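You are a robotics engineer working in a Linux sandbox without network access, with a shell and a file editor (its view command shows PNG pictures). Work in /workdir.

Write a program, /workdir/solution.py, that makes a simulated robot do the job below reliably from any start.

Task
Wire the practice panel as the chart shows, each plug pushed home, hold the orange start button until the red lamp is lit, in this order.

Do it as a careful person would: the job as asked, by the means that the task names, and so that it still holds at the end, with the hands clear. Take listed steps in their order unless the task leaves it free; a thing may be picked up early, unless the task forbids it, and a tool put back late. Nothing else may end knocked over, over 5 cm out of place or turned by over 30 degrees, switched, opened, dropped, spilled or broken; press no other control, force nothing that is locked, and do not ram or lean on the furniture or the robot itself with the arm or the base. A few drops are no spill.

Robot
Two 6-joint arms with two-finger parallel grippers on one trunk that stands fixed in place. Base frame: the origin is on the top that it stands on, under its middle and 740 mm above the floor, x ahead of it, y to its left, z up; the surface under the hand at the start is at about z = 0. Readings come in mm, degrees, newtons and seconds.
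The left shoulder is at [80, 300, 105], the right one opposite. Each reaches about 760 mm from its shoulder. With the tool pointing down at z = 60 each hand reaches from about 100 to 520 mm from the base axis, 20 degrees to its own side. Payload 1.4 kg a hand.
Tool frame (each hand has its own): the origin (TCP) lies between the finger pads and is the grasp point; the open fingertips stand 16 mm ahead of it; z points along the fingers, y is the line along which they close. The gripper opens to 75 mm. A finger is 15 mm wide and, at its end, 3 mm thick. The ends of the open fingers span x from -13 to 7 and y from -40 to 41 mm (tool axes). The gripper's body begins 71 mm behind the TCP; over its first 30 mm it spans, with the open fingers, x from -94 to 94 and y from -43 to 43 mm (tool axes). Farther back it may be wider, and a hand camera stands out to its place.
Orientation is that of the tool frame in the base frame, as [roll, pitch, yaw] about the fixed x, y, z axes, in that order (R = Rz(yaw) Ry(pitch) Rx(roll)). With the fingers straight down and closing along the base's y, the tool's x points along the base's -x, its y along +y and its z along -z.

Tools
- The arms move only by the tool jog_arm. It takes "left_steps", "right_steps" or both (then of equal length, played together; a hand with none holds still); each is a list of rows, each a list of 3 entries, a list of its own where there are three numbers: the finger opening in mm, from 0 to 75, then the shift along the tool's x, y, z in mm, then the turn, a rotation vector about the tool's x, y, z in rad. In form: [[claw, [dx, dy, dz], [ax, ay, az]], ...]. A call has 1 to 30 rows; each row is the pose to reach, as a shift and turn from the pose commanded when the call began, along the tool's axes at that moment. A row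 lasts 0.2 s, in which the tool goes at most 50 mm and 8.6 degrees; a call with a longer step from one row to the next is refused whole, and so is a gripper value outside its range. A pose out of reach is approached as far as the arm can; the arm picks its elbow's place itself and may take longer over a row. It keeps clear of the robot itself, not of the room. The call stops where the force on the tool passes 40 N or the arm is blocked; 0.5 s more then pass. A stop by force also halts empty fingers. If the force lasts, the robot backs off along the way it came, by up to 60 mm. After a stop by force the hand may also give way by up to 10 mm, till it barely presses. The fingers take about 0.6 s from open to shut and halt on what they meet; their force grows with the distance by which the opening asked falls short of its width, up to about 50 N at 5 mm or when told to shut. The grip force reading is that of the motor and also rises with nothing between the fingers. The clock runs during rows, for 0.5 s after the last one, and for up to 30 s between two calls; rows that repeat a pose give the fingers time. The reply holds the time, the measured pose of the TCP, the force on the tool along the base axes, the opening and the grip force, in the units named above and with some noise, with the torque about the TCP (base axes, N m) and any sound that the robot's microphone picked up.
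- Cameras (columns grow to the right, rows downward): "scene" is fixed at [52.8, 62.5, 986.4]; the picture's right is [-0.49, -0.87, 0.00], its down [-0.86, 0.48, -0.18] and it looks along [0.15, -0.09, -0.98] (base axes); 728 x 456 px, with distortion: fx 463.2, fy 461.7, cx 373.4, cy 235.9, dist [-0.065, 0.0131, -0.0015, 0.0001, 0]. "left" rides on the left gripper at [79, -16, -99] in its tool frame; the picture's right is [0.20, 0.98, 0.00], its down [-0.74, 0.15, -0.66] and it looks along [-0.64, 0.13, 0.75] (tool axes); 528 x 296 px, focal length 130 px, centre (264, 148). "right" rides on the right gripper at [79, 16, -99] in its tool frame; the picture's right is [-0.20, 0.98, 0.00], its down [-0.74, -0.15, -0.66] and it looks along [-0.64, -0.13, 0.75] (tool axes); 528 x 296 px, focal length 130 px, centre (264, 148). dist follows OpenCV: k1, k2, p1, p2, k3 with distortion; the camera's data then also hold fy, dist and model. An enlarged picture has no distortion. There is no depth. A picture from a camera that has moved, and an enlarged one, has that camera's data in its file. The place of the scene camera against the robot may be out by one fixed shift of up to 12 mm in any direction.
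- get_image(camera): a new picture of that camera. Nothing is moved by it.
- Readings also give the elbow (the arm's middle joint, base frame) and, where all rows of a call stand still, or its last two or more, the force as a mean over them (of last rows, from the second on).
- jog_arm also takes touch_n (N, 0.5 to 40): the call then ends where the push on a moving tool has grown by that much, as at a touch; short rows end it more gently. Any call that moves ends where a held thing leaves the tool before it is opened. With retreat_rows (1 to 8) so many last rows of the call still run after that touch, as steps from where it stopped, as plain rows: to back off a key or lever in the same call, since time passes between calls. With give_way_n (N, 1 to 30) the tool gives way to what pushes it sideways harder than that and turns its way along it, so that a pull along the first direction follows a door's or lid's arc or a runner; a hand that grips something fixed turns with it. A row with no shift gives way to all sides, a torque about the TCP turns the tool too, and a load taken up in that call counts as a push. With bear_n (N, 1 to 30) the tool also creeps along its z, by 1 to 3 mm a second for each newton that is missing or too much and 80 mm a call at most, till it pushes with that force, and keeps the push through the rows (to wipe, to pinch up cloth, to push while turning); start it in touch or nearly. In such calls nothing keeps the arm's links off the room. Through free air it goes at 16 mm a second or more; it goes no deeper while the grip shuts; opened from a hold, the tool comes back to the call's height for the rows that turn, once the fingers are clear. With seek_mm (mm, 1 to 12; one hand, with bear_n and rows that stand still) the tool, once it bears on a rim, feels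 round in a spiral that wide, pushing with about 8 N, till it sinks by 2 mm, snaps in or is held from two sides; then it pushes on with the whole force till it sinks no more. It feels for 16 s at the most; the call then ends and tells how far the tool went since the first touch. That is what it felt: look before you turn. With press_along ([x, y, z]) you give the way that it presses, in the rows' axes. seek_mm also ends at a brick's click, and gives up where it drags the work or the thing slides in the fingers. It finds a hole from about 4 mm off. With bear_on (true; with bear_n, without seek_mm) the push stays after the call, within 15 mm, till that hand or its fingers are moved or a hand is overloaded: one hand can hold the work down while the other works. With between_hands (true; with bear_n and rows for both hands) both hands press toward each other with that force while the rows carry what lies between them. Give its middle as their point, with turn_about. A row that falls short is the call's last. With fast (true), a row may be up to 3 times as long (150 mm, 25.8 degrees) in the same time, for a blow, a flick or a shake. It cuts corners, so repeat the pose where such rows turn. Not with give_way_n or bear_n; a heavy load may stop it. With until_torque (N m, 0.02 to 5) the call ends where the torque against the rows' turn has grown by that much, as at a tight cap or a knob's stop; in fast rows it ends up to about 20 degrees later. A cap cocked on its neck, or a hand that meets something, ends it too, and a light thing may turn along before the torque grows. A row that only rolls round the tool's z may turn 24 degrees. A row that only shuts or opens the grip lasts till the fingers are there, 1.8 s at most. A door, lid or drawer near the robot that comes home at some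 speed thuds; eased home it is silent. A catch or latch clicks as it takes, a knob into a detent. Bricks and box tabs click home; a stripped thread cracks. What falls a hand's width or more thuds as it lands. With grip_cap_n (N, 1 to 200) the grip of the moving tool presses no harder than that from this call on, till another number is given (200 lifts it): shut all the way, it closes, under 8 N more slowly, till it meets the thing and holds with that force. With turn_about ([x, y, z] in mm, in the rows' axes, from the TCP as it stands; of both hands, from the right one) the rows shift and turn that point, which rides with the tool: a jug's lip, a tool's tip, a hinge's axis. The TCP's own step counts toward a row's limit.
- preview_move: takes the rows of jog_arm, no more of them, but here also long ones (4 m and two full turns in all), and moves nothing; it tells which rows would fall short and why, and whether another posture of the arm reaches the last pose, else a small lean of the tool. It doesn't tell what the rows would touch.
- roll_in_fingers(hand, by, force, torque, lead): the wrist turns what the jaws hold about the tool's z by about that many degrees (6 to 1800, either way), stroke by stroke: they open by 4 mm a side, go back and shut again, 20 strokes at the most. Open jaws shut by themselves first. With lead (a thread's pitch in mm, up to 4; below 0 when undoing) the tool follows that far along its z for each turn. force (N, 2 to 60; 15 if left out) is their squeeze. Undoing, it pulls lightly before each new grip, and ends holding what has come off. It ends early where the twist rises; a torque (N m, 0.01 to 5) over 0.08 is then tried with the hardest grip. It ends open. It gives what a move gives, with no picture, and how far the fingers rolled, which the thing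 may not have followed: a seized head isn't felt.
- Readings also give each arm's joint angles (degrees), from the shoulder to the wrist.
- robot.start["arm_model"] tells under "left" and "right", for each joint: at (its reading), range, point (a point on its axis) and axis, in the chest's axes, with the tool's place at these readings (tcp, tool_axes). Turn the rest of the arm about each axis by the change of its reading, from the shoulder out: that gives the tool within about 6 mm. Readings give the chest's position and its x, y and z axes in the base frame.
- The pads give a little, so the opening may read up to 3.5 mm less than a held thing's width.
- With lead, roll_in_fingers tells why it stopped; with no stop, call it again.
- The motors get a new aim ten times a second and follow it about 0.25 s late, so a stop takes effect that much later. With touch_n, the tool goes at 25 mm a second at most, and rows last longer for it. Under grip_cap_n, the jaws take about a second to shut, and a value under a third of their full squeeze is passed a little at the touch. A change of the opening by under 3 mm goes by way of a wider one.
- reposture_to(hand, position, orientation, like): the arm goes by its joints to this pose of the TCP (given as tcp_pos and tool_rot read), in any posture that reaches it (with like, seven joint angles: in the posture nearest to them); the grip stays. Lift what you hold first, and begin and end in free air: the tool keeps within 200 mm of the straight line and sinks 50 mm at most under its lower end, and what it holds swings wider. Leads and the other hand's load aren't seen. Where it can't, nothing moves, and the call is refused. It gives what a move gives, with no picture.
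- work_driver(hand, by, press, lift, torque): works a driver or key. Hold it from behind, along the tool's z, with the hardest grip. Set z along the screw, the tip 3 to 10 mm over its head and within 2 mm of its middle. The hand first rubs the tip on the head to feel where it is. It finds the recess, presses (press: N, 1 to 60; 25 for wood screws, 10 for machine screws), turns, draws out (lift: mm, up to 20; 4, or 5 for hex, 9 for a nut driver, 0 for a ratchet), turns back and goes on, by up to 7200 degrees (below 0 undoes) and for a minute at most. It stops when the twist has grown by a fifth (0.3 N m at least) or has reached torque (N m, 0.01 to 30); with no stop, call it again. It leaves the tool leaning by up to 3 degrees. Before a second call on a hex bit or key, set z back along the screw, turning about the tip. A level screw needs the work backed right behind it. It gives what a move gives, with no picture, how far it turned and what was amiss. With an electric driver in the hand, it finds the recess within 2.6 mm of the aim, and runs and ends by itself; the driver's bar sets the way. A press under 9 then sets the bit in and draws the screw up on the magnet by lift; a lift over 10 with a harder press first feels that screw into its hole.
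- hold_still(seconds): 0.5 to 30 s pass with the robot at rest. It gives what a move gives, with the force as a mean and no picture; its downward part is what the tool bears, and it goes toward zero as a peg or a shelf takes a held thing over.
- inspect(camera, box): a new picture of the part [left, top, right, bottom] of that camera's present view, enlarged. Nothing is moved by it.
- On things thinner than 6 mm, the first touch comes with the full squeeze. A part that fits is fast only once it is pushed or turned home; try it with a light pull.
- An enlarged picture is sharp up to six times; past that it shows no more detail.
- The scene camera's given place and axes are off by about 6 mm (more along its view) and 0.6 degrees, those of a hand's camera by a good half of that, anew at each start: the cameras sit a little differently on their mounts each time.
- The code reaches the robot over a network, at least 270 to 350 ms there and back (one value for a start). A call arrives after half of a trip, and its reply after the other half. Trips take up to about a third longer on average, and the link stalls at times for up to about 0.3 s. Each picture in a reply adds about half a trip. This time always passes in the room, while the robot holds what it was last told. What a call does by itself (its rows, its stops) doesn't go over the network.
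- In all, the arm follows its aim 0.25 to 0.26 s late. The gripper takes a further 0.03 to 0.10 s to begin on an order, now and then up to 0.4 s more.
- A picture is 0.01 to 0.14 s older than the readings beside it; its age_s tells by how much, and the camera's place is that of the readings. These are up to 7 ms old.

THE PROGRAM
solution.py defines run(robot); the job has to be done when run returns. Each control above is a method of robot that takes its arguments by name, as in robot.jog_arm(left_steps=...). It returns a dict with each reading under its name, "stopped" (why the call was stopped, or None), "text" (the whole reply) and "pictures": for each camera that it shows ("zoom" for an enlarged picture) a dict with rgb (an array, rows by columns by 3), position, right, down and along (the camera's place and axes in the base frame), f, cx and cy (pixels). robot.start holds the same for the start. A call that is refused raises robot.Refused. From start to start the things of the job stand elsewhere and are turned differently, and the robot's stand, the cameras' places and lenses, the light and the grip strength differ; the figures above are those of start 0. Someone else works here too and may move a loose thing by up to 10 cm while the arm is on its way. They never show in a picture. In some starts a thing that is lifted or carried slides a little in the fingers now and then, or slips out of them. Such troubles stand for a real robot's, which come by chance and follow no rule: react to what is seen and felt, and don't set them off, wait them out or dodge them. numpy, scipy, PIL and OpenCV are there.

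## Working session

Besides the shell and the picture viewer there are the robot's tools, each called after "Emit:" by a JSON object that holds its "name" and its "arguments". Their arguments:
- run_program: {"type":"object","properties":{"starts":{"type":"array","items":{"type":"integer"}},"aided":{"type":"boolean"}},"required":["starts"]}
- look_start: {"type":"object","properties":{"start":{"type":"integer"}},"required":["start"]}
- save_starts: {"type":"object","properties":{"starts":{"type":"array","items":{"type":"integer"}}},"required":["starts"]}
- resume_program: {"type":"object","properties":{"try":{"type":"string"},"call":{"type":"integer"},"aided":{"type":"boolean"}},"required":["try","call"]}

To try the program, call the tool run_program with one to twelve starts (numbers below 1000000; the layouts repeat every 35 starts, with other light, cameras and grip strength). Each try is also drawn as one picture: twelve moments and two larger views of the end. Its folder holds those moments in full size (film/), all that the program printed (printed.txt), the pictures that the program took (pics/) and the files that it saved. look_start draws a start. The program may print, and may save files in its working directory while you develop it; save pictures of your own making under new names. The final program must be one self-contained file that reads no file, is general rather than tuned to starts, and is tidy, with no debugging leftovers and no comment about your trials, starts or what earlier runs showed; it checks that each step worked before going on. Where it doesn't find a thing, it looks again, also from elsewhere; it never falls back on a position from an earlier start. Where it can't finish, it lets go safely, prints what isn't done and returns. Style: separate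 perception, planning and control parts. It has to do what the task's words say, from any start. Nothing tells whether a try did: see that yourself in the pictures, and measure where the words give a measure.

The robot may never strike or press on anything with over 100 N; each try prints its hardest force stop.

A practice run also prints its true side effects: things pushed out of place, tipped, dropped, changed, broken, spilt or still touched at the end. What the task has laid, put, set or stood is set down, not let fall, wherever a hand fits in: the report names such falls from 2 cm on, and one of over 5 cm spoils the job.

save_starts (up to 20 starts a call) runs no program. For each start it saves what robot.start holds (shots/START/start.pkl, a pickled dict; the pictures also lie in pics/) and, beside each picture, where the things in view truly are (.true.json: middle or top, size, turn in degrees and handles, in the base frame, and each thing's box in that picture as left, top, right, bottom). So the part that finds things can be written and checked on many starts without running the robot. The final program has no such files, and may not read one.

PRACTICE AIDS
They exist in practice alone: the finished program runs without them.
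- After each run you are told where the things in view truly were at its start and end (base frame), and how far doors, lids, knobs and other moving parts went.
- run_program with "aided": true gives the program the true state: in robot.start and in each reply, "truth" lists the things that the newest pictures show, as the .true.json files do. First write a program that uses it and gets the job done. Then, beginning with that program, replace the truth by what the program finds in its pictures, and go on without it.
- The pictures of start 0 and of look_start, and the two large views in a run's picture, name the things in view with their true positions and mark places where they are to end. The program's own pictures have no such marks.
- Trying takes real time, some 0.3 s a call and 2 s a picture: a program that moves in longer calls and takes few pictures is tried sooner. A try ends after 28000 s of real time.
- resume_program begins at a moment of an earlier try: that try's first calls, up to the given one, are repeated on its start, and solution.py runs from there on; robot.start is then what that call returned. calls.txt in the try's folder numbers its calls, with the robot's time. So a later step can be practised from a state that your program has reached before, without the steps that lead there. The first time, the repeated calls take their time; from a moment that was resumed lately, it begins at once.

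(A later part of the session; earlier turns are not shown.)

Emit:
{"name": "run_program", "arguments": {"starts": [700,701,702,703,704,705,706,707,708,709,710,711]}}

```text
start 700: the program ran to its end; ended at 1973 s after 819 calls; force stops 0; side effects: none; picture: runs/036_start700/film.png
truly, at the start (base frame, mm): red lead middle [332.0, 326.0, 3.0]; red plug middle [235.0, 401.0, 6.0], turned -116.0 degrees; red plug middle [214.0, 358.0, 6.0], turned -116.0 degrees; yellow lead middle [103.0, 97.0, 58.0]; yellow plug middle [103.0, 123.0, 6.0], turned -93.0 degrees; yellow plug middle [100.0, 75.0, 6.0], turned -93.0 degrees; green lead middle [178.0, -120.0, 41.0]; green plug middle [80.0, -97.0, 6.0], turned -90.0 degrees; green plug middle [79.0, -145.0, 6.0], turned -90.0 degrees; blue lead middle [266.0, -225.0, 3.0]; orange start button middle [283.0, -15.0, 62.0], slid to -0.0 (shut 0.0, open 4.0); red run lamp middle [283.0, -65.0, 58.0], turned -90.0 degrees; red pointer knob middle [350.0, 445.0, 16.0], turned -90.0 degrees; wiring chart middle [525.0, -73.0, 133.0], turned -94.0 degrees; orange collar middle [365.0, 520.0, 11.0], turned -90.0 degrees; steel thumb nut middle [265.0, 485.0, 7.0], turned -90.0 degrees
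truly, at the end (base frame, mm): red lead middle [242.0, 46.0, 88.0]; red plug middle [247.0, 132.0, 63.0], turned -121.0 degrees; red plug middle [247.0, 86.0, 63.0], turned 10.0 degrees; yellow lead middle [187.0, 87.0, 85.0]; yellow plug middle [187.0, 86.0, 63.0], turned -157.0 degrees; yellow plug middle [227.0, -15.0, 63.0], turned -160.0 degrees; green lead middle [258.0, -35.0, 90.0]; green plug middle [227.0, -65.0, 63.0], turned -83.0 degrees; green plug middle [183.0, -15.0, 63.0], turned -82.0 degrees; blue lead middle [191.0, 23.0, 88.0]; blue plug middle [183.0, -65.0, 63.0], turned -8.0 degrees; blue plug middle [187.0, 132.0, 63.0], turned 109.0 degrees; orange start button middle [283.0, -15.0, 62.0], slid to -0.0 (shut 0.0, open 4.0); red run lamp middle [283.0, -65.0, 58.0], turned -90.0 degrees; white cam middle [195.0, 485.0, 7.0], turned -87.0 degrees; steel thumb nut middle [265.0, 485.0, 7.0], turned -90.0 degrees
truly, parts that move: orange start button slides from 0 (shut) to 4 (open) mm: -0 at the start, -0 to 4 on the way, -0 at the end; orange jog button slides from 0 (shut) to 4 (open) mm: -0 at the start, -0 to -0 on the way, -0 at the end
Setback: the yellow plug is not in the fingers.
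Setback: the right hand cannot take the yellow plug where it lies.
Setback: there is no place to turn the plug.
Done: the panel is wired and the red lamp was lit.

start 701: the program ran to its end; ended at 1751 s after 808 calls; force stops 0; side effects: none; picture: runs/036_start701/film.png
truly, at the start (base frame, mm): red lead middle [247.0, 365.0, 3.0]; red plug middle [161.0, 450.0, 6.0], turned -123.0 degrees; red plug middle [135.0, 410.0, 6.0], turned -123.0 degrees; yellow lead middle [189.0, 125.0, 22.0]; yellow plug middle [141.0, 229.0, 6.0], turned -114.0 degrees; yellow plug middle [122.0, 185.0, 6.0], turned -114.0 degrees; green lead middle [222.0, -38.0, 34.0]; green plug middle [126.0, 5.0, 6.0], turned -103.0 degrees; green plug middle [115.0, -42.0, 6.0], turned -103.0 degrees; blue lead middle [296.0, -90.0, 3.0]; blue plug middle [175.0, -94.0, 6.0], turned -77.0 degrees; blue plug middle [186.0, -141.0, 6.0], turned -77.0 degrees; orange start button middle [333.0, 85.0, 62.0], slid to -0.0 (shut 0.0, open 4.0); red run lamp middle [333.0, 35.0, 58.0], turned -90.0 degrees; orange jog button middle [333.0, 137.0, 62.0], slid to -0.0 (shut 0.0, open 4.0); wiring chart middle [566.0, 97.0, 133.0], turned -86.0 degrees
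truly, at the end (base frame, mm): red lead middle [362.0, 214.0, 95.0]; red plug middle [297.0, 186.0, 63.0], turned -159.0 degrees; red plug middle [297.0, 232.0, 63.0], turned -80.0 degrees; yellow lead middle [289.0, 124.0, 81.0]; yellow plug middle [277.0, 85.0, 63.0], turned 0.0 degrees; yellow plug middle [237.0, 186.0, 63.0], turned -135.0 degrees; green lead middle [286.0, 115.0, 93.0]; green plug middle [277.0, 35.0, 63.0], turned -74.0 degrees; green plug middle [233.0, 85.0, 63.0], turned -28.0 degrees; blue lead middle [251.0, 136.0, 103.0]; blue plug middle [233.0, 35.0, 63.0], turned -9.0 degrees; blue plug middle [237.0, 232.0, 63.0], turned 53.0 degrees; orange start button middle [333.0, 85.0, 62.0], slid to -0.0 (shut 0.0, open 4.0); red run lamp middle [333.0, 35.0, 58.0], turned -90.0 degrees; white cam middle [245.0, 585.0, 7.0], turned -87.0 degrees; steel thumb nut middle [315.0, 585.0, 7.0], turned -90.0 degrees
truly, parts that move: orange start button slides from 0 (shut) to 4 (open) mm: -0 at the start, -0 to 4 on the way, -0 at the end; orange jog button slides from 0 (shut) to 4 (open) mm: -0 at the start, -0 to -0 on the way, -0 at the end
Setback: the yellow plug is not in the fingers.
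Setback: the yellow plug is held the wrong way round.
Setback: the left arm has no free route.
Setback: the blue plug is not in the fingers.
Done: the panel is wired and the red lamp was lit.

start 702: the program ran to its end; ended at 1372 s after 643 calls; force stops 0; side effects: none; picture: runs/036_start702/film.png
truly, at the start (base frame, mm): red lead middle [246.0, 222.0, 3.0]; red plug middle [126.0, 206.0, 6.0], turned -71.0 degrees; red plug middle [141.0, 160.0, 6.0], turned -71.0 degrees; yellow lead middle [182.0, -54.0, 26.0]; yellow plug middle [136.0, 43.0, 6.0], turned -117.0 degrees; yellow plug middle [125.0, -1.0, 6.0], turned -103.0 degrees; green lead middle [189.0, -243.0, 5.0]; green plug middle [120.0, -167.0, 6.0], turned -79.0 degrees; green plug middle [129.0, -214.0, 6.0], turned -79.0 degrees; blue lead middle [322.0, -351.0, 3.0]; blue plug middle [207.0, -311.0, 6.0], turned -98.0 degrees; blue plug middle [201.0, -358.0, 6.0], turned -98.0 degrees; orange start button middle [333.0, -115.0, 62.0], slid to -0.0 (shut 0.0, open 4.0); red run lamp middle [333.0, -165.0, 58.0], turned -90.0 degrees; red pointer knob middle [400.0, 345.0, 16.0], turned -90.0 degrees; steel thumb nut middle [315.0, 385.0, 7.0], turned -90.0 degrees
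truly, at the end (base frame, mm): red lead middle [314.0, 28.0, 77.0]; red plug middle [297.0, -14.0, 63.0], turned 140.0 degrees; red plug middle [297.0, 32.0, 63.0], turned -131.0 degrees; yellow lead middle [286.0, -43.0, 96.0]; yellow plug middle [237.0, -14.0, 63.0], turned -61.0 degrees; yellow plug middle [277.0, -115.0, 63.0], turned 36.0 degrees; green lead middle [236.0, -120.0, 81.0]; green plug middle [277.0, -165.0, 63.0], turned 54.0 degrees; green plug middle [233.0, -115.0, 63.0], turned -53.0 degrees; blue lead middle [285.0, -56.0, 106.0]; blue plug middle [233.0, -165.0, 63.0], turned -81.0 degrees; blue plug middle [237.0, 32.0, 63.0], turned -81.0 degrees; orange start button middle [333.0, -115.0, 62.0], slid to -0.0 (shut 0.0, open 4.0); red run lamp middle [333.0, -165.0, 58.0], turned -90.0 degrees; white cam middle [245.0, 505.0, 7.0], turned -82.0 degrees; white cam middle [245.0, 445.0, 7.0], turned -102.0 degrees
truly, parts that move: orange start button slides from 0 (shut) to 4 (open) mm: -0 at the start, -0 to 4 on the way, -0 at the end; orange jog button slides from 0 (shut) to 4 (open) mm: -0 at the start, -0 to -0 on the way, -0 at the end
Setback: the green plug is not in the fingers.
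Done: the panel is wired and the red lamp was lit.

start 703: the program ran to its end; ended at 1340 s after 710 calls; force stops 0; side effects: none; picture: runs/036_start703/film.png
truly, at the start (base frame, mm): red lead middle [287.0, 320.0, 3.0]; red plug middle [177.0, 267.0, 6.0], turned -51.0 degrees; red plug middle [207.0, 230.0, 6.0], turned -51.0 degrees; yellow lead middle [215.0, 172.0, 3.0]; yellow plug middle [101.0, 132.0, 6.0], turned -59.0 degrees; yellow plug middle [126.0, 91.0, 6.0], turned -59.0 degrees; green lead middle [308.0, -272.0, 3.0]; green plug middle [184.0, -279.0, 6.0], turned -69.0 degrees; green plug middle [202.0, -324.0, 6.0], turned -69.0 degrees; blue lead middle [462.0, -360.0, 3.0]; blue plug middle [342.0, -379.0, 6.0], turned -69.0 degrees; blue plug middle [359.0, -424.0, 6.0], turned -69.0 degrees; orange start button middle [333.0, -115.0, 62.0], slid to -0.0 (shut 0.0, open 4.0); red run lamp middle [333.0, -165.0, 58.0], turned -90.0 degrees; red pointer knob middle [400.0, 345.0, 16.0], turned -90.0 degrees; steel thumb nut middle [315.0, 385.0, 7.0], turned -90.0 degrees
truly, at the end (base frame, mm): red lead middle [341.0, -23.0, 90.0]; red plug middle [297.0, 32.0, 63.0], turned -140.0 degrees; red plug middle [297.0, -14.0, 63.0], turned 10.0 degrees; yellow lead middle [253.0, -75.0, 93.0]; yellow plug middle [277.0, -115.0, 63.0], turned -2.0 degrees; yellow plug middle [237.0, -14.0, 63.0], turned -152.0 degrees; green lead middle [299.0, -97.0, 85.0]; green plug middle [277.0, -165.0, 63.0], turned -71.0 degrees; green plug middle [233.0, -115.0, 63.0], turned -26.0 degrees; blue lead middle [222.0, -36.0, 98.0]; blue plug middle [237.0, 32.0, 63.0], turned 170.0 degrees; blue plug middle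 [233.0, -165.0, 63.0], turned -68.0 degrees; orange start button middle [333.0, -115.0, 62.0], slid to -0.0 (shut 0.0, open 4.0); red run lamp middle [333.0, -165.0, 58.0], turned -90.0 degrees; white cam middle [245.0, 505.0, 7.0], turned -82.0 degrees; white cam middle [245.0, 445.0, 7.0], turned -102.0 degrees
truly, parts that move: orange start button slides from 0 (shut) to 4 (open) mm: -0 at the start, -0 to 4 on the way, -0 at the end; orange jog button slides from 0 (shut) to 4 (open) mm: -0 at the start, -0 to -0 on the way, -0 at the end
Done: the panel is wired and the red lamp was lit.

start 704: the program ran to its end; ended at 1153 s after 572 calls; force stops 0; side effects: none; picture: runs/036_start704/film.png
truly, at the start (base frame, mm): red lead middle [259.0, 194.0, 3.0]; red plug middle [142.0, 228.0, 6.0], turned -95.0 degrees; red plug middle [138.0, 180.0, 6.0], turned -95.0 degrees; yellow lead middle [349.0, 201.0, 4.0]; yellow plug middle [235.0, 243.0, 6.0], turned -99.0 degrees; yellow plug middle [228.0, 196.0, 6.0], turned -99.0 degrees; green lead middle [424.0, -211.0, 3.0]; green plug middle [336.0, -198.0, 6.0], turned -90.0 degrees; green plug middle [335.0, -246.0, 6.0], turned -90.0 degrees; blue lead middle [283.0, -280.0, 3.0]; blue plug middle [190.0, -202.0, 6.0], turned -118.0 degrees; blue plug middle [167.0, -244.0, 6.0], turned -118.0 degrees; orange start button middle [333.0, -15.0, 62.0], slid to -0.0 (shut 0.0, open 4.0); red run lamp middle [333.0, -65.0, 58.0], turned -90.0 degrees; red pointer knob middle [400.0, 445.0, 16.0], turned -90.0 degrees; steel thumb nut middle [315.0, 485.0, 7.0], turned -90.0 degrees
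truly, at the end (base frame, mm): red lead middle [350.0, 115.0, 81.0]; red plug middle [297.0, 86.0, 63.0], turned -160.0 degrees; red plug middle [297.0, 132.0, 63.0], turned -110.0 degrees; yellow lead middle [263.0, -11.0, 102.0]; yellow plug middle [277.0, -15.0, 63.0], turned 136.0 degrees; yellow plug middle [237.0, 86.0, 63.0], turned -129.0 degrees; green lead middle [244.0, -2.0, 108.0]; green plug middle [277.0, -65.0, 63.0], turned -39.0 degrees; green plug middle [233.0, -15.0, 63.0], turned -31.0 degrees; blue lead middle [274.0, 28.0, 106.0]; blue plug middle [233.0, -65.0, 63.0], turned -10.0 degrees; blue plug middle [237.0, 132.0, 63.0], turned -69.0 degrees; orange start button middle [333.0, -15.0, 62.0], slid to -0.0 (shut 0.0, open 4.0); red run lamp middle [333.0, -65.0, 58.0], turned -90.0 degrees; white cam middle [245.0, 485.0, 7.0], turned -87.0 degrees; white cam middle [245.0, 545.0, 7.0], turned -102.0 degrees
truly, parts that move: orange start button slides from 0 (shut) to 4 (open) mm: -0 at the start, -0 to 4 on the way, -0 at the end; orange jog button slides from 0 (shut) to 4 (open) mm: -0 at the start, -0 to -0 on the way, -0 at the end
Done: the panel is wired and the red lamp was lit.

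start 705: the program ran to its end; ended at 1122 s after 547 calls; force stops 0; side effects: none; picture: runs/036_start705/film.png
truly, at the start (base frame, mm): red lead middle [372.0, 278.0, 4.0]; red plug middle [262.0, 329.0, 6.0], turned -104.0 degrees; red plug middle [250.0, 283.0, 6.0], turned -104.0 degrees; yellow lead middle [284.0, 244.0, 3.0]; yellow plug middle [163.0, 233.0, 6.0], turned -73.0 degrees; yellow plug middle [177.0, 187.0, 6.0], turned -73.0 degrees; green lead middle [364.0, -203.0, 3.0]; green plug middle [244.0, -183.0, 6.0], turned -88.0 degrees; green plug middle [246.0, -231.0, 6.0], turned -88.0 degrees; blue lead middle [421.0, -328.0, 3.0]; blue plug middle [310.0, -279.0, 6.0], turned -102.0 degrees; blue plug middle [300.0, -326.0, 6.0], turned -102.0 degrees; orange start button middle [333.0, -15.0, 62.0], slid to -0.0 (shut 0.0, open 4.0); red run lamp middle [333.0, -65.0, 58.0], turned -90.0 degrees; red pointer knob middle [400.0, 445.0, 16.0], turned -90.0 degrees; steel thumb nut middle [315.0, 485.0, 7.0], turned -90.0 degrees
truly, at the end (base frame, mm): red lead middle [311.0, 54.0, 92.0]; red plug middle [297.0, 132.0, 63.0], turned -119.0 degrees; red plug middle [297.0, 86.0, 63.0], turned 64.0 degrees; yellow lead middle [293.0, 16.0, 98.0]; yellow plug middle [277.0, -15.0, 63.0], turned -180.0 degrees; yellow plug middle [237.0, 86.0, 63.0], turned -139.0 degrees; green lead middle [296.0, 5.0, 87.0]; green plug middle [277.0, -65.0, 63.0], turned -50.0 degrees; green plug middle [233.0, -15.0, 63.0], turned 13.0 degrees; blue lead middle [280.0, 46.0, 106.0]; blue plug middle [237.0, 132.0, 63.0], turned -160.0 degrees; blue plug middle [233.0, -65.0, 63.0], turned -50.0 degrees; orange start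 button middle [333.0, -15.0, 62.0], slid to -0.0 (shut 0.0, open 4.0); red run lamp middle [333.0, -65.0, 58.0], turned -90.0 degrees; white cam middle [245.0, 485.0, 7.0], turned -87.0 degrees; white cam middle [245.0, 545.0, 7.0], turned -102.0 degrees
truly, parts that move: orange start button slides from 0 (shut) to 4 (open) mm: -0 at the start, -0 to 4 on the way, -0 at the end; orange jog button slides from 0 (shut) to 4 (open) mm: -0 at the start, -0 to -0 on the way, -0 at the end
Setback: the right hand cannot reach socket 0 V.
Done: the panel is wired and the red lamp was lit.

start 706: the program ran to its end; ended at 1515 s after 741 calls; force stops 0; side effects: none; picture: runs/036_start706/film.png
truly, at the start (base frame, mm): red lead middle [304.0, 280.0, 3.0]; red plug middle [218.0, 366.0, 6.0], turned -124.0 degrees; red plug middle [191.0, 326.0, 6.0], turned -124.0 degrees; yellow lead middle [198.0, 112.0, 61.0]; yellow plug middle [115.0, 130.0, 6.0], turned -88.0 degrees; yellow plug middle [117.0, 82.0, 6.0], turned -88.0 degrees; green lead middle [259.0, -220.0, 3.0]; green plug middle [160.0, -150.0, 6.0], turned -114.0 degrees; green plug middle [140.0, -194.0, 6.0], turned -114.0 degrees; blue lead middle [464.0, -234.0, 3.0]; blue plug middle [348.0, -196.0, 6.0], turned -97.0 degrees; blue plug middle [344.0, -244.0, 6.0], turned -96.0 degrees; orange start button middle [333.0, -15.0, 62.0], slid to -0.0 (shut 0.0, open 4.0); red run lamp middle [333.0, -65.0, 58.0], turned -90.0 degrees; red pointer knob middle [400.0, 445.0, 16.0], turned -90.0 degrees; steel thumb nut middle [315.0, 485.0, 7.0], turned -90.0 degrees
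truly, at the end (base frame, mm): red lead middle [336.0, 85.0, 77.0]; red plug middle [297.0, 132.0, 63.0], turned -120.0 degrees; red plug middle [297.0, 86.0, 63.0], turned 65.0 degrees; yellow lead middle [282.0, 54.0, 108.0]; yellow plug middle [277.0, -15.0, 63.0], turned 137.0 degrees; yellow plug middle [237.0, 86.0, 63.0], turned 105.0 degrees; green lead middle [298.0, 3.0, 87.0]; green plug middle [277.0, -65.0, 63.0], turned -50.0 degrees; green plug middle [233.0, -15.0, 63.0], turned 5.0 degrees; blue lead middle [283.0, 40.0, 100.0]; blue plug middle [233.0, -65.0, 63.0], turned -50.0 degrees; blue plug middle [237.0, 132.0, 63.0], turned -71.0 degrees; orange start button middle [333.0, -15.0, 62.0], slid to -0.0 (shut 0.0, open 4.0); red run lamp middle [333.0, -65.0, 58.0], turned -90.0 degrees; white cam middle [245.0, 485.0, 7.0], turned -87.0 degrees; white cam middle [245.0, 545.0, 7.0], turned -102.0 degrees
truly, parts that move: orange start button slides from 0 (shut) to 4 (open) mm: -0 at the start, -0 to 4 on the way, -0 at the end; orange jog button slides from 0 (shut) to 4 (open) mm: -0 at the start, -0 to -0 on the way, -0 at the end
Setback: no yellow plug lies under the right hand.
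Done: the panel is wired and the red lamp was lit.

start 707: the program ran to its end; ended at 1350 s after 629 calls; force stops 0; side effects: none; picture: runs/036_start707/film.png
truly, at the start (base frame, mm): red lead middle [349.0, 329.0, 3.0]; red plug middle [227.0, 321.0, 6.0], turned -73.0 degrees; red plug middle [241.0, 275.0, 6.0], turned -73.0 degrees; yellow lead middle [278.0, 162.0, 3.0]; yellow plug middle [171.0, 220.0, 6.0], turned -107.0 degrees; yellow plug middle [157.0, 175.0, 6.0], turned -107.0 degrees; green lead middle [275.0, -211.0, 3.0]; green plug middle [154.0, -198.0, 6.0], turned -62.0 degrees; green plug middle [177.0, -241.0, 6.0], turned -62.0 degrees; blue lead middle [318.0, -392.0, 3.0]; blue plug middle [198.0, -370.0, 6.0], turned -89.0 degrees; blue plug middle [199.0, -418.0, 6.0], turned -89.0 degrees; orange start button middle [333.0, -65.0, 62.0], slid to -0.0 (shut 0.0, open 4.0); red run lamp middle [333.0, -115.0, 58.0], turned -90.0 degrees; red pointer knob middle [401.0, 396.0, 16.0], turned -87.0 degrees; steel thumb nut middle [315.0, 435.0, 7.0], turned -90.0 degrees
truly, at the end (base frame, mm): red lead middle [291.0, 2.0, 91.0]; red plug middle [297.0, 36.0, 63.0], turned 140.0 degrees; red plug middle [297.0, 82.0, 63.0], turned -131.0 degrees; yellow lead middle [250.0, 4.0, 82.0]; yellow plug middle [277.0, -65.0, 63.0], turned 0.0 degrees; yellow plug middle [237.0, 36.0, 63.0], turned -151.0 degrees; green lead middle [279.0, -52.0, 87.0]; green plug middle [233.0, -65.0, 63.0], turned -43.0 degrees; green plug middle [277.0, -115.0, 63.0], turned 155.0 degrees; blue lead middle [264.0, -20.0, 97.0]; blue plug middle [237.0, 82.0, 63.0], turned 155.0 degrees; blue plug middle [233.0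, -115.0, 63.0], turned -59.0 degrees; orange start button middle [333.0, -65.0, 62.0], slid to -0.0 (shut 0.0, open 4.0); red run lamp middle [333.0, -115.0, 58.0], turned -90.0 degrees; white cam middle [245.0, 495.0, 7.0], turned -102.0 degrees; white cam middle [245.0, 555.0, 7.0], turned -82.0 degrees
truly, parts that move: orange start button slides from 0 (shut) to 4 (open) mm: -0 at the start, -0 to 4 on the way, -0 at the end; orange jog button slides from 0 (shut) to 4 (open) mm: -0 at the start, -0 to -0 on the way, -0 at the end
Done: the panel is wired and the red lamp was lit.

start 708: the program ran to its end; ended at 1005 s after 503 calls; force stops 0; side effects: none; picture: runs/036_start708/film.png
truly, at the start (base frame, mm): red lead middle [393.0, 377.0, 3.0]; red plug middle [272.0, 378.0, 6.0], turned -79.0 degrees; red plug middle [281.0, 331.0, 6.0], turned -79.0 degrees; yellow lead middle [410.0, 294.0, 3.0]; yellow plug middle [292.0, 269.0, 6.0], turned -67.0 degrees; yellow plug middle [310.0, 225.0, 6.0], turned -67.0 degrees; green lead middle [415.0, -205.0, 3.0]; green plug middle [305.0, -186.0, 6.0], turned -90.0 degrees; green plug middle [305.0, -234.0, 6.0], turned -90.0 degrees; blue lead middle [321.0, -269.0, 3.0]; blue plug middle [206.0, -223.0, 6.0], turned -95.0 degrees; blue plug middle [202.0, -271.0, 6.0], turned -95.0 degrees; orange start button middle [333.0, -15.0, 62.0], slid to -0.0 (shut 0.0, open 4.0); red run lamp middle [333.0, -65.0, 58.0], turned -90.0 degrees; red pointer knob middle [400.0, 445.0, 16.0], turned -90.0 degrees; steel thumb nut middle [315.0, 485.0, 7.0], turned -90.0 degrees
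truly, at the end (base frame, mm): red lead middle [351.0, 82.0, 84.0]; red plug middle [297.0, 86.0, 63.0], turned -113.0 degrees; red plug middle [297.0, 132.0, 63.0], turned -129.0 degrees; yellow lead middle [218.0, -3.0, 125.0]; yellow plug middle [277.0, -15.0, 63.0], turned 135.0 degrees; yellow plug middle [237.0, 86.0, 63.0], turned -140.0 degrees; green lead middle [232.0, 13.0, 98.0]; green plug middle [277.0, -65.0, 63.0], turned -40.0 degrees; green plug middle [233.0, -15.0, 63.0], turned -32.0 degrees; blue lead middle [245.0, 62.0, 103.0]; blue plug middle [233.0, -65.0, 63.0], turned -59.0 degrees; blue plug middle [237.0, 132.0, 63.0], turned -36.0 degrees; orange start button middle [333.0, -15.0, 62.0], slid to -0.0 (shut 0.0, open 4.0); red run lamp middle [333.0, -65.0, 58.0], turned -90.0 degrees; white cam middle [245.0, 485.0, 7.0], turned -87.0 degrees; white cam middle [245.0, 545.0, 7.0], turned -102.0 degrees
truly, parts that move: orange start button slides from 0 (shut) to 4 (open) mm: -0 at the start, -0 to 4 on the way, -0 at the end; orange jog button slides from 0 (shut) to 4 (open) mm: -0 at the start, -0 to -0 on the way, -0 at the end
Done: the panel is wired and the red lamp was lit.

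start 709: the program ran to its end; ended at 1802 s after 874 calls; force stops 0; side effects: none; picture: runs/036_start709/film.png
truly, at the start (base frame, mm): red lead middle [393.0, 431.0, 3.0]; red plug middle [283.0, 494.0, 6.0], turned -110.0 degrees; red plug middle [282.0, 453.0, 6.0], turned -117.0 degrees; yellow lead middle [331.0, 369.0, 4.0]; yellow plug middle [211.0, 371.0, 6.0], turned -81.0 degrees; yellow plug middle [217.0, 324.0, 6.0], turned -79.0 degrees; green lead middle [370.0, -144.0, 3.0]; green plug middle [263.0, -86.0, 6.0], turned -107.0 degrees; green plug middle [249.0, -132.0, 6.0], turned -107.0 degrees; blue lead middle [218.0, -143.0, 3.0]; blue plug middle [100.0, -171.0, 6.0], turned -65.0 degrees; blue plug middle [120.0, -214.0, 6.0], turned -65.0 degrees; orange start button middle [333.0, 85.0, 62.0], slid to -0.0 (shut 0.0, open 4.0); red run lamp middle [333.0, 35.0, 58.0], turned -90.0 degrees; white cam middle [245.0, 585.0, 7.0], turned -87.0 degrees; steel thumb nut middle [315.0, 585.0, 7.0], turned -90.0 degrees
truly, at the end (base frame, mm): red lead middle [302.0, 185.0, 93.0]; red plug middle [297.0, 186.0, 63.0], turned 146.0 degrees; red plug middle [297.0, 232.0, 63.0], turned 88.0 degrees; yellow lead middle [293.0, 144.0, 87.0]; yellow plug middle [277.0, 85.0, 63.0], turned 137.0 degrees; yellow plug middle [237.0, 186.0, 63.0], turned -100.0 degrees; green lead middle [291.0, 108.0, 88.0]; green plug middle [277.0, 35.0, 63.0], turned -40.0 degrees; green plug middle [233.0, 85.0, 63.0], turned 14.0 degrees; blue lead middle [230.0, 151.0, 93.0]; blue plug middle [233.0, 35.0, 63.0], turned -100.0 degrees; blue plug middle [237.0, 232.0, 63.0], turned 54.0 degrees; orange start button middle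 [333.0, 85.0, 62.0], slid to -0.0 (shut 0.0, open 4.0); red run lamp middle [333.0, 35.0, 58.0], turned -90.0 degrees; white cam middle [245.0, 585.0, 7.0], turned -87.0 degrees; steel thumb nut middle [315.0, 585.0, 7.0], turned -90.0 degrees
truly, parts that move: orange start button slides from 0 (shut) to 4 (open) mm: -0 at the start, -0 to 4 on the way, -0 at the end; orange jog button slides from 0 (shut) to 4 (open) mm: -0 at the start, -0 to -0 on the way, -0 at the end
Done: the panel is wired and the red lamp was lit.

start 710: the program ran to its end; ended at 1151 s after 536 calls; force stops 0; side effects: none; picture: runs/036_start710/film.png
truly, at the start (base frame, mm): red lead middle [463.0, 371.0, 3.0]; red plug middle [342.0, 372.0, 6.0], turned -79.0 degrees; red plug middle [351.0, 325.0, 6.0], turned -79.0 degrees; yellow lead middle [257.0, 178.0, 3.0]; yellow plug middle [157.0, 206.0, 6.0], turned -117.0 degrees; yellow plug middle [136.0, 163.0, 6.0], turned -117.0 degrees; green lead middle [260.0, -178.0, 3.0]; green plug middle [139.0, -177.0, 6.0], turned -79.0 degrees; green plug middle [148.0, -224.0, 6.0], turned -79.0 degrees; blue lead middle [390.0, -339.0, 3.0]; blue plug middle [270.0, -317.0, 6.0], turned -89.0 degrees; blue plug middle [271.0, -365.0, 6.0], turned -89.0 degrees; orange start button middle [333.0, -15.0, 62.0], slid to -0.0 (shut 0.0, open 4.0); red run lamp middle [333.0, -65.0, 58.0], turned -90.0 degrees; red pointer knob middle [400.0, 445.0, 16.0], turned -90.0 degrees; steel thumb nut middle [315.0, 485.0, 7.0], turned -90.0 degrees
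truly, at the end (base frame, mm): red lead middle [322.0, 59.0, 88.0]; red plug middle [297.0, 86.0, 63.0], turned -158.0 degrees; red plug middle [297.0, 132.0, 63.0], turned -120.0 degrees; yellow lead middle [284.0, 7.0, 95.0]; yellow plug middle [237.0, 86.0, 63.0], turned -130.0 degrees; yellow plug middle [277.0, -15.0, 63.0], turned -90.0 degrees; green lead middle [299.0, -6.0, 84.0]; green plug middle [277.0, -65.0, 63.0], turned -38.0 degrees; green plug middle [233.0, -15.0, 63.0], turned 59.0 degrees; blue lead middle [269.0, 56.0, 107.0]; blue plug middle [233.0, -65.0, 63.0], turned -60.0 degrees; blue plug middle [237.0, 132.0, 63.0], turned 66.0 degrees; orange start button middle [333.0, -15.0, 62.0], slid to -0.0 (shut 0.0, open 4.0); red run lamp middle [333.0, -65.0, 58.0], turned -90.0 degrees; white cam middle [245.0, 485.0, 7.0], turned -87.0 degrees; white cam middle [245.0, 545.0, 7.0], turned -102.0 degrees
truly, parts that move: orange start button slides from 0 (shut) to 4 (open) mm: -0 at the start, -0 to 4 on the way, -0 at the end; orange jog button slides from 0 (shut) to 4 (open) mm: -0 at the start, -0 to -0 on the way, -0 at the end
Done: the panel is wired and the red lamp was lit.

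start 711: the program ran to its end; ended at 1143 s after 536 calls; force stops 0; side effects: none; picture: runs/036_start711/film.png
truly, at the start (base frame, mm): red lead middle [288.0, 273.0, 5.0]; red plug middle [207.0, 365.0, 6.0], turned -127.0 degrees; red plug middle [179.0, 326.0, 6.0], turned -128.0 degrees; yellow lead middle [263.0, 291.0, 3.0]; yellow plug middle [175.0, 207.0, 6.0], turned -59.0 degrees; green lead middle [292.0, -196.0, 4.0]; green plug middle [168.0, -177.0, 6.0], turned -71.0 degrees; green plug middle [183.0, -223.0, 6.0], turned -71.0 degrees; blue lead middle [425.0, -201.0, 3.0]; blue plug middle [316.0, -256.0, 6.0], turned -51.0 degrees; blue plug middle [346.0, -294.0, 6.0], turned -52.0 degrees; orange start button middle [333.0, -15.0, 62.0], slid to -0.0 (shut 0.0, open 4.0); red run lamp middle [333.0, -65.0, 58.0], turned -90.0 degrees; red pointer knob middle [400.0, 445.0, 16.0], turned -90.0 degrees; steel thumb nut middle [315.0, 485.0, 7.0], turned -90.0 degrees; orange collar middle [415.0, 520.0, 11.0], turned -90.0 degrees
truly, at the end (base frame, mm): red lead middle [320.0, 70.0, 85.0]; red plug middle [297.0, 132.0, 63.0], turned -120.0 degrees; red plug middle [297.0, 86.0, 63.0], turned 19.0 degrees; yellow lead middle [273.0, 2.0, 94.0]; yellow plug middle [277.0, -15.0, 63.0], turned -180.0 degrees; yellow plug middle [237.0, 86.0, 63.0], turned -140.0 degrees; green lead middle [236.0, -55.0, 73.0]; green plug middle [277.0, -65.0, 63.0], turned -39.0 degrees; green plug middle [233.0, -15.0, 63.0], turned 16.0 degrees; blue lead middle [276.0, 37.0, 94.0]; blue plug middle [237.0, 132.0, 63.0], turned 110.0 degrees; blue plug middle [233.0, -65.0, 63.0], turned -41.0 degrees; orange start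 button middle [333.0, -15.0, 62.0], slid to -0.0 (shut 0.0, open 4.0); red run lamp middle [333.0, -65.0, 58.0], turned -90.0 degrees; white cam middle [245.0, 485.0, 7.0], turned -87.0 degrees; white cam middle [245.0, 545.0, 7.0], turned -102.0 degrees
truly, parts that move: orange start button slides from 0 (shut) to 4 (open) mm: -0 at the start, -0 to 4 on the way, -0 at the end; orange jog button slides from 0 (shut) to 4 (open) mm: -0 at the start, -0 to -0 on the way, -0 at the end
Done: the panel is wired and the red lamp was lit.
```

```bash
cd /workdir && cp solution.py solution_v7_final.py && ls runs/036_start700 runs/036_start700/film && ls runs/036_start700/pics | wc -l && cat runs/036_start70[0-2]/printed.txt && du -sh runs && df -h . | tail -1
```

```text
runs/036_start700:
calls.txt
film
film.png
pics
printed.txt
solution.py

runs/036_start700/film:
00_0s.png
01_45s.png
02_106s.png
03_174s.png
04_284s.png
05_455s.png
06_633s.png
07_868s.png
08_1081s.png
09_1343s.png
10_1656s.png
11_1973s.png
600
Setback: the yellow plug is not in the fingers.
Setback: the right hand cannot take the yellow plug where it lies.
Setback: there is no place to turn the plug.
Done: the panel is wired and the red lamp was lit.
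Setback: the yellow plug is not in the fingers.
Setback: the yellow plug is held the wrong way round.
Setback: the left arm has no free route.
Setback: the blue plug is not in the fingers.
Done: the panel is wired and the red lamp was lit.
Setback: the green plug is not in the fingers.
Done: the panel is wired and the red lamp was lit.
6.2G	runs
/dev/vda        252G  7.9G   74G  10% /
```

View /workdir/runs/036_start700/film.png

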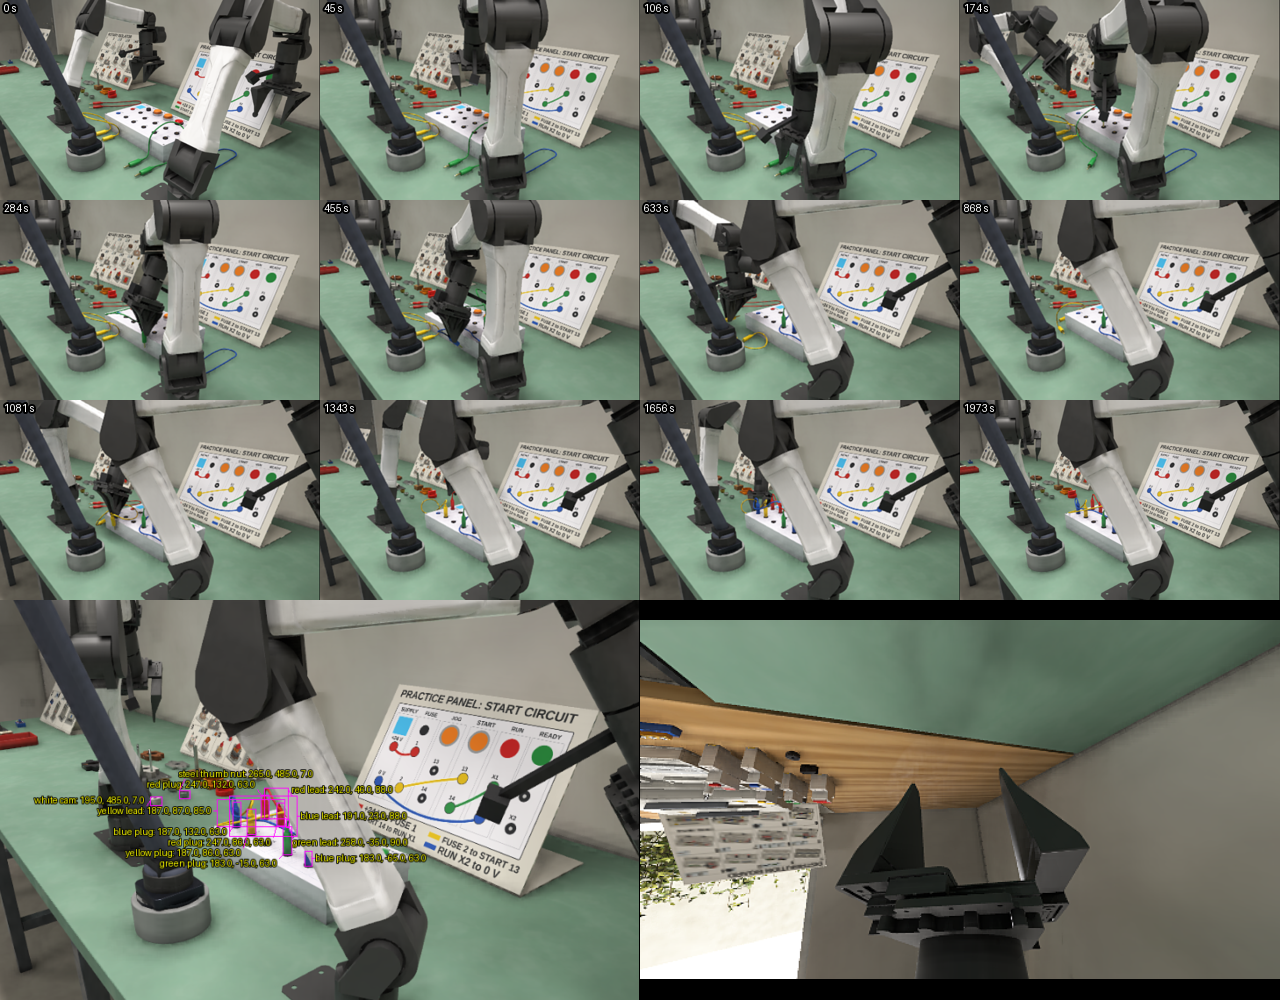

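```bash
cd /workdir && for s in 703 704 708; do ls runs/036_start$s/pics | wc -l; ls runs/036_start$s/pics | tail -12 | tr '\n' ' '; echo; tail -25 runs/036_start$s/calls.txt | cut -c1-160; done
```

```text
562
761_zoom.json 761_zoom.png 762_zoom.json 762_zoom.png 763_zoom.json 763_zoom.png 764_zoom.json 764_zoom.png 765_zoom.json 765_zoom.png 766_zoom.json 766_zoom.png 
686 1292.8 s jog_arm
687 1298.5 s jog_arm
688 1298.8 s inspect
689 1301.5 s jog_arm
690 1301.8 s inspect
691 1303.9 s jog_arm
692 1304.2 s inspect
693 1306.9 s jog_arm
694 1309.7 s hold_still
695 1310.0 s inspect
696 1313.0 s jog_arm
697 1314.6 s jog_arm
698 1317.1 s jog_arm
699 1322.8 s jog_arm
700 1328.2 s jog_arm
701 1328.5 s inspect
702 1329.1 s inspect
703 1329.8 s inspect
704 1330.4 s inspect
705 1331.1 s inspect
706 1331.9 s inspect
707 1332.5 s inspect
708 1333.2 s inspect
709 1333.8 s inspect
710 1339.6 s jog_arm
456
622_zoom.json 622_zoom.png 623_zoom.json 623_zoom.png 624_zoom.json 624_zoom.png 625_zoom.json 625_zoom.png 627_zoom.json 627_zoom.png 628_zoom.json 628_zoom.png 
548 1107.3 s jog_arm
549 1109.0 s jog_arm
550 1110.4 s jog_arm
551 1110.8 s inspect
552 1114.2 s jog_arm
553 1117.0 s hold_still
554 1117.4 s inspect
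555 1120.8 s jog_arm
556 1122.4 s jog_arm
557 1124.5 s jog_arm
558 1130.6 s jog_arm
559 1136.0 s jog_arm
560 1136.3 s inspect
561 1137.0 s inspect
562 1137.8 s inspect
563 1138.5 s inspect
564 1139.3 s inspect
565 1140.2 s inspect
566 1141.0 s inspect
567 1141.8 s inspect
568 1142.6 s inspect
569 1146.8 s jog_arm
570 1147.2 s inspect
571 1147.9 s inspect
572 1153.1 s jog_arm
398
551_zoom.json 551_zoom.png 552_zoom.json 552_zoom.png 553_zoom.json 553_zoom.png 554_zoom.json 554_zoom.png 555_zoom.json 555_zoom.png 556_zoom.json 556_zoom.png 
479 958.8 s inspect
480 961.6 s jog_arm
481 963.1 s jog_arm
482 964.7 s jog_arm
483 965.1 s inspect
484 967.5 s jog_arm
485 967.8 s inspect
486 970.9 s jog_arm
487 973.8 s hold_still
488 974.1 s inspect
489 977.5 s jog_arm
490 979.1 s jog_arm
491 981.6 s jog_arm
492 987.7 s jog_arm
493 993.0 s jog_arm
494 993.4 s inspect
495 994.0 s inspect
496 994.8 s inspect
497 995.6 s inspect
498 996.3 s inspect
499 997.1 s inspect
500 997.9 s inspect
501 998.6 s inspect
502 999.4 s inspect
503 1005.3 s jog_arm
```

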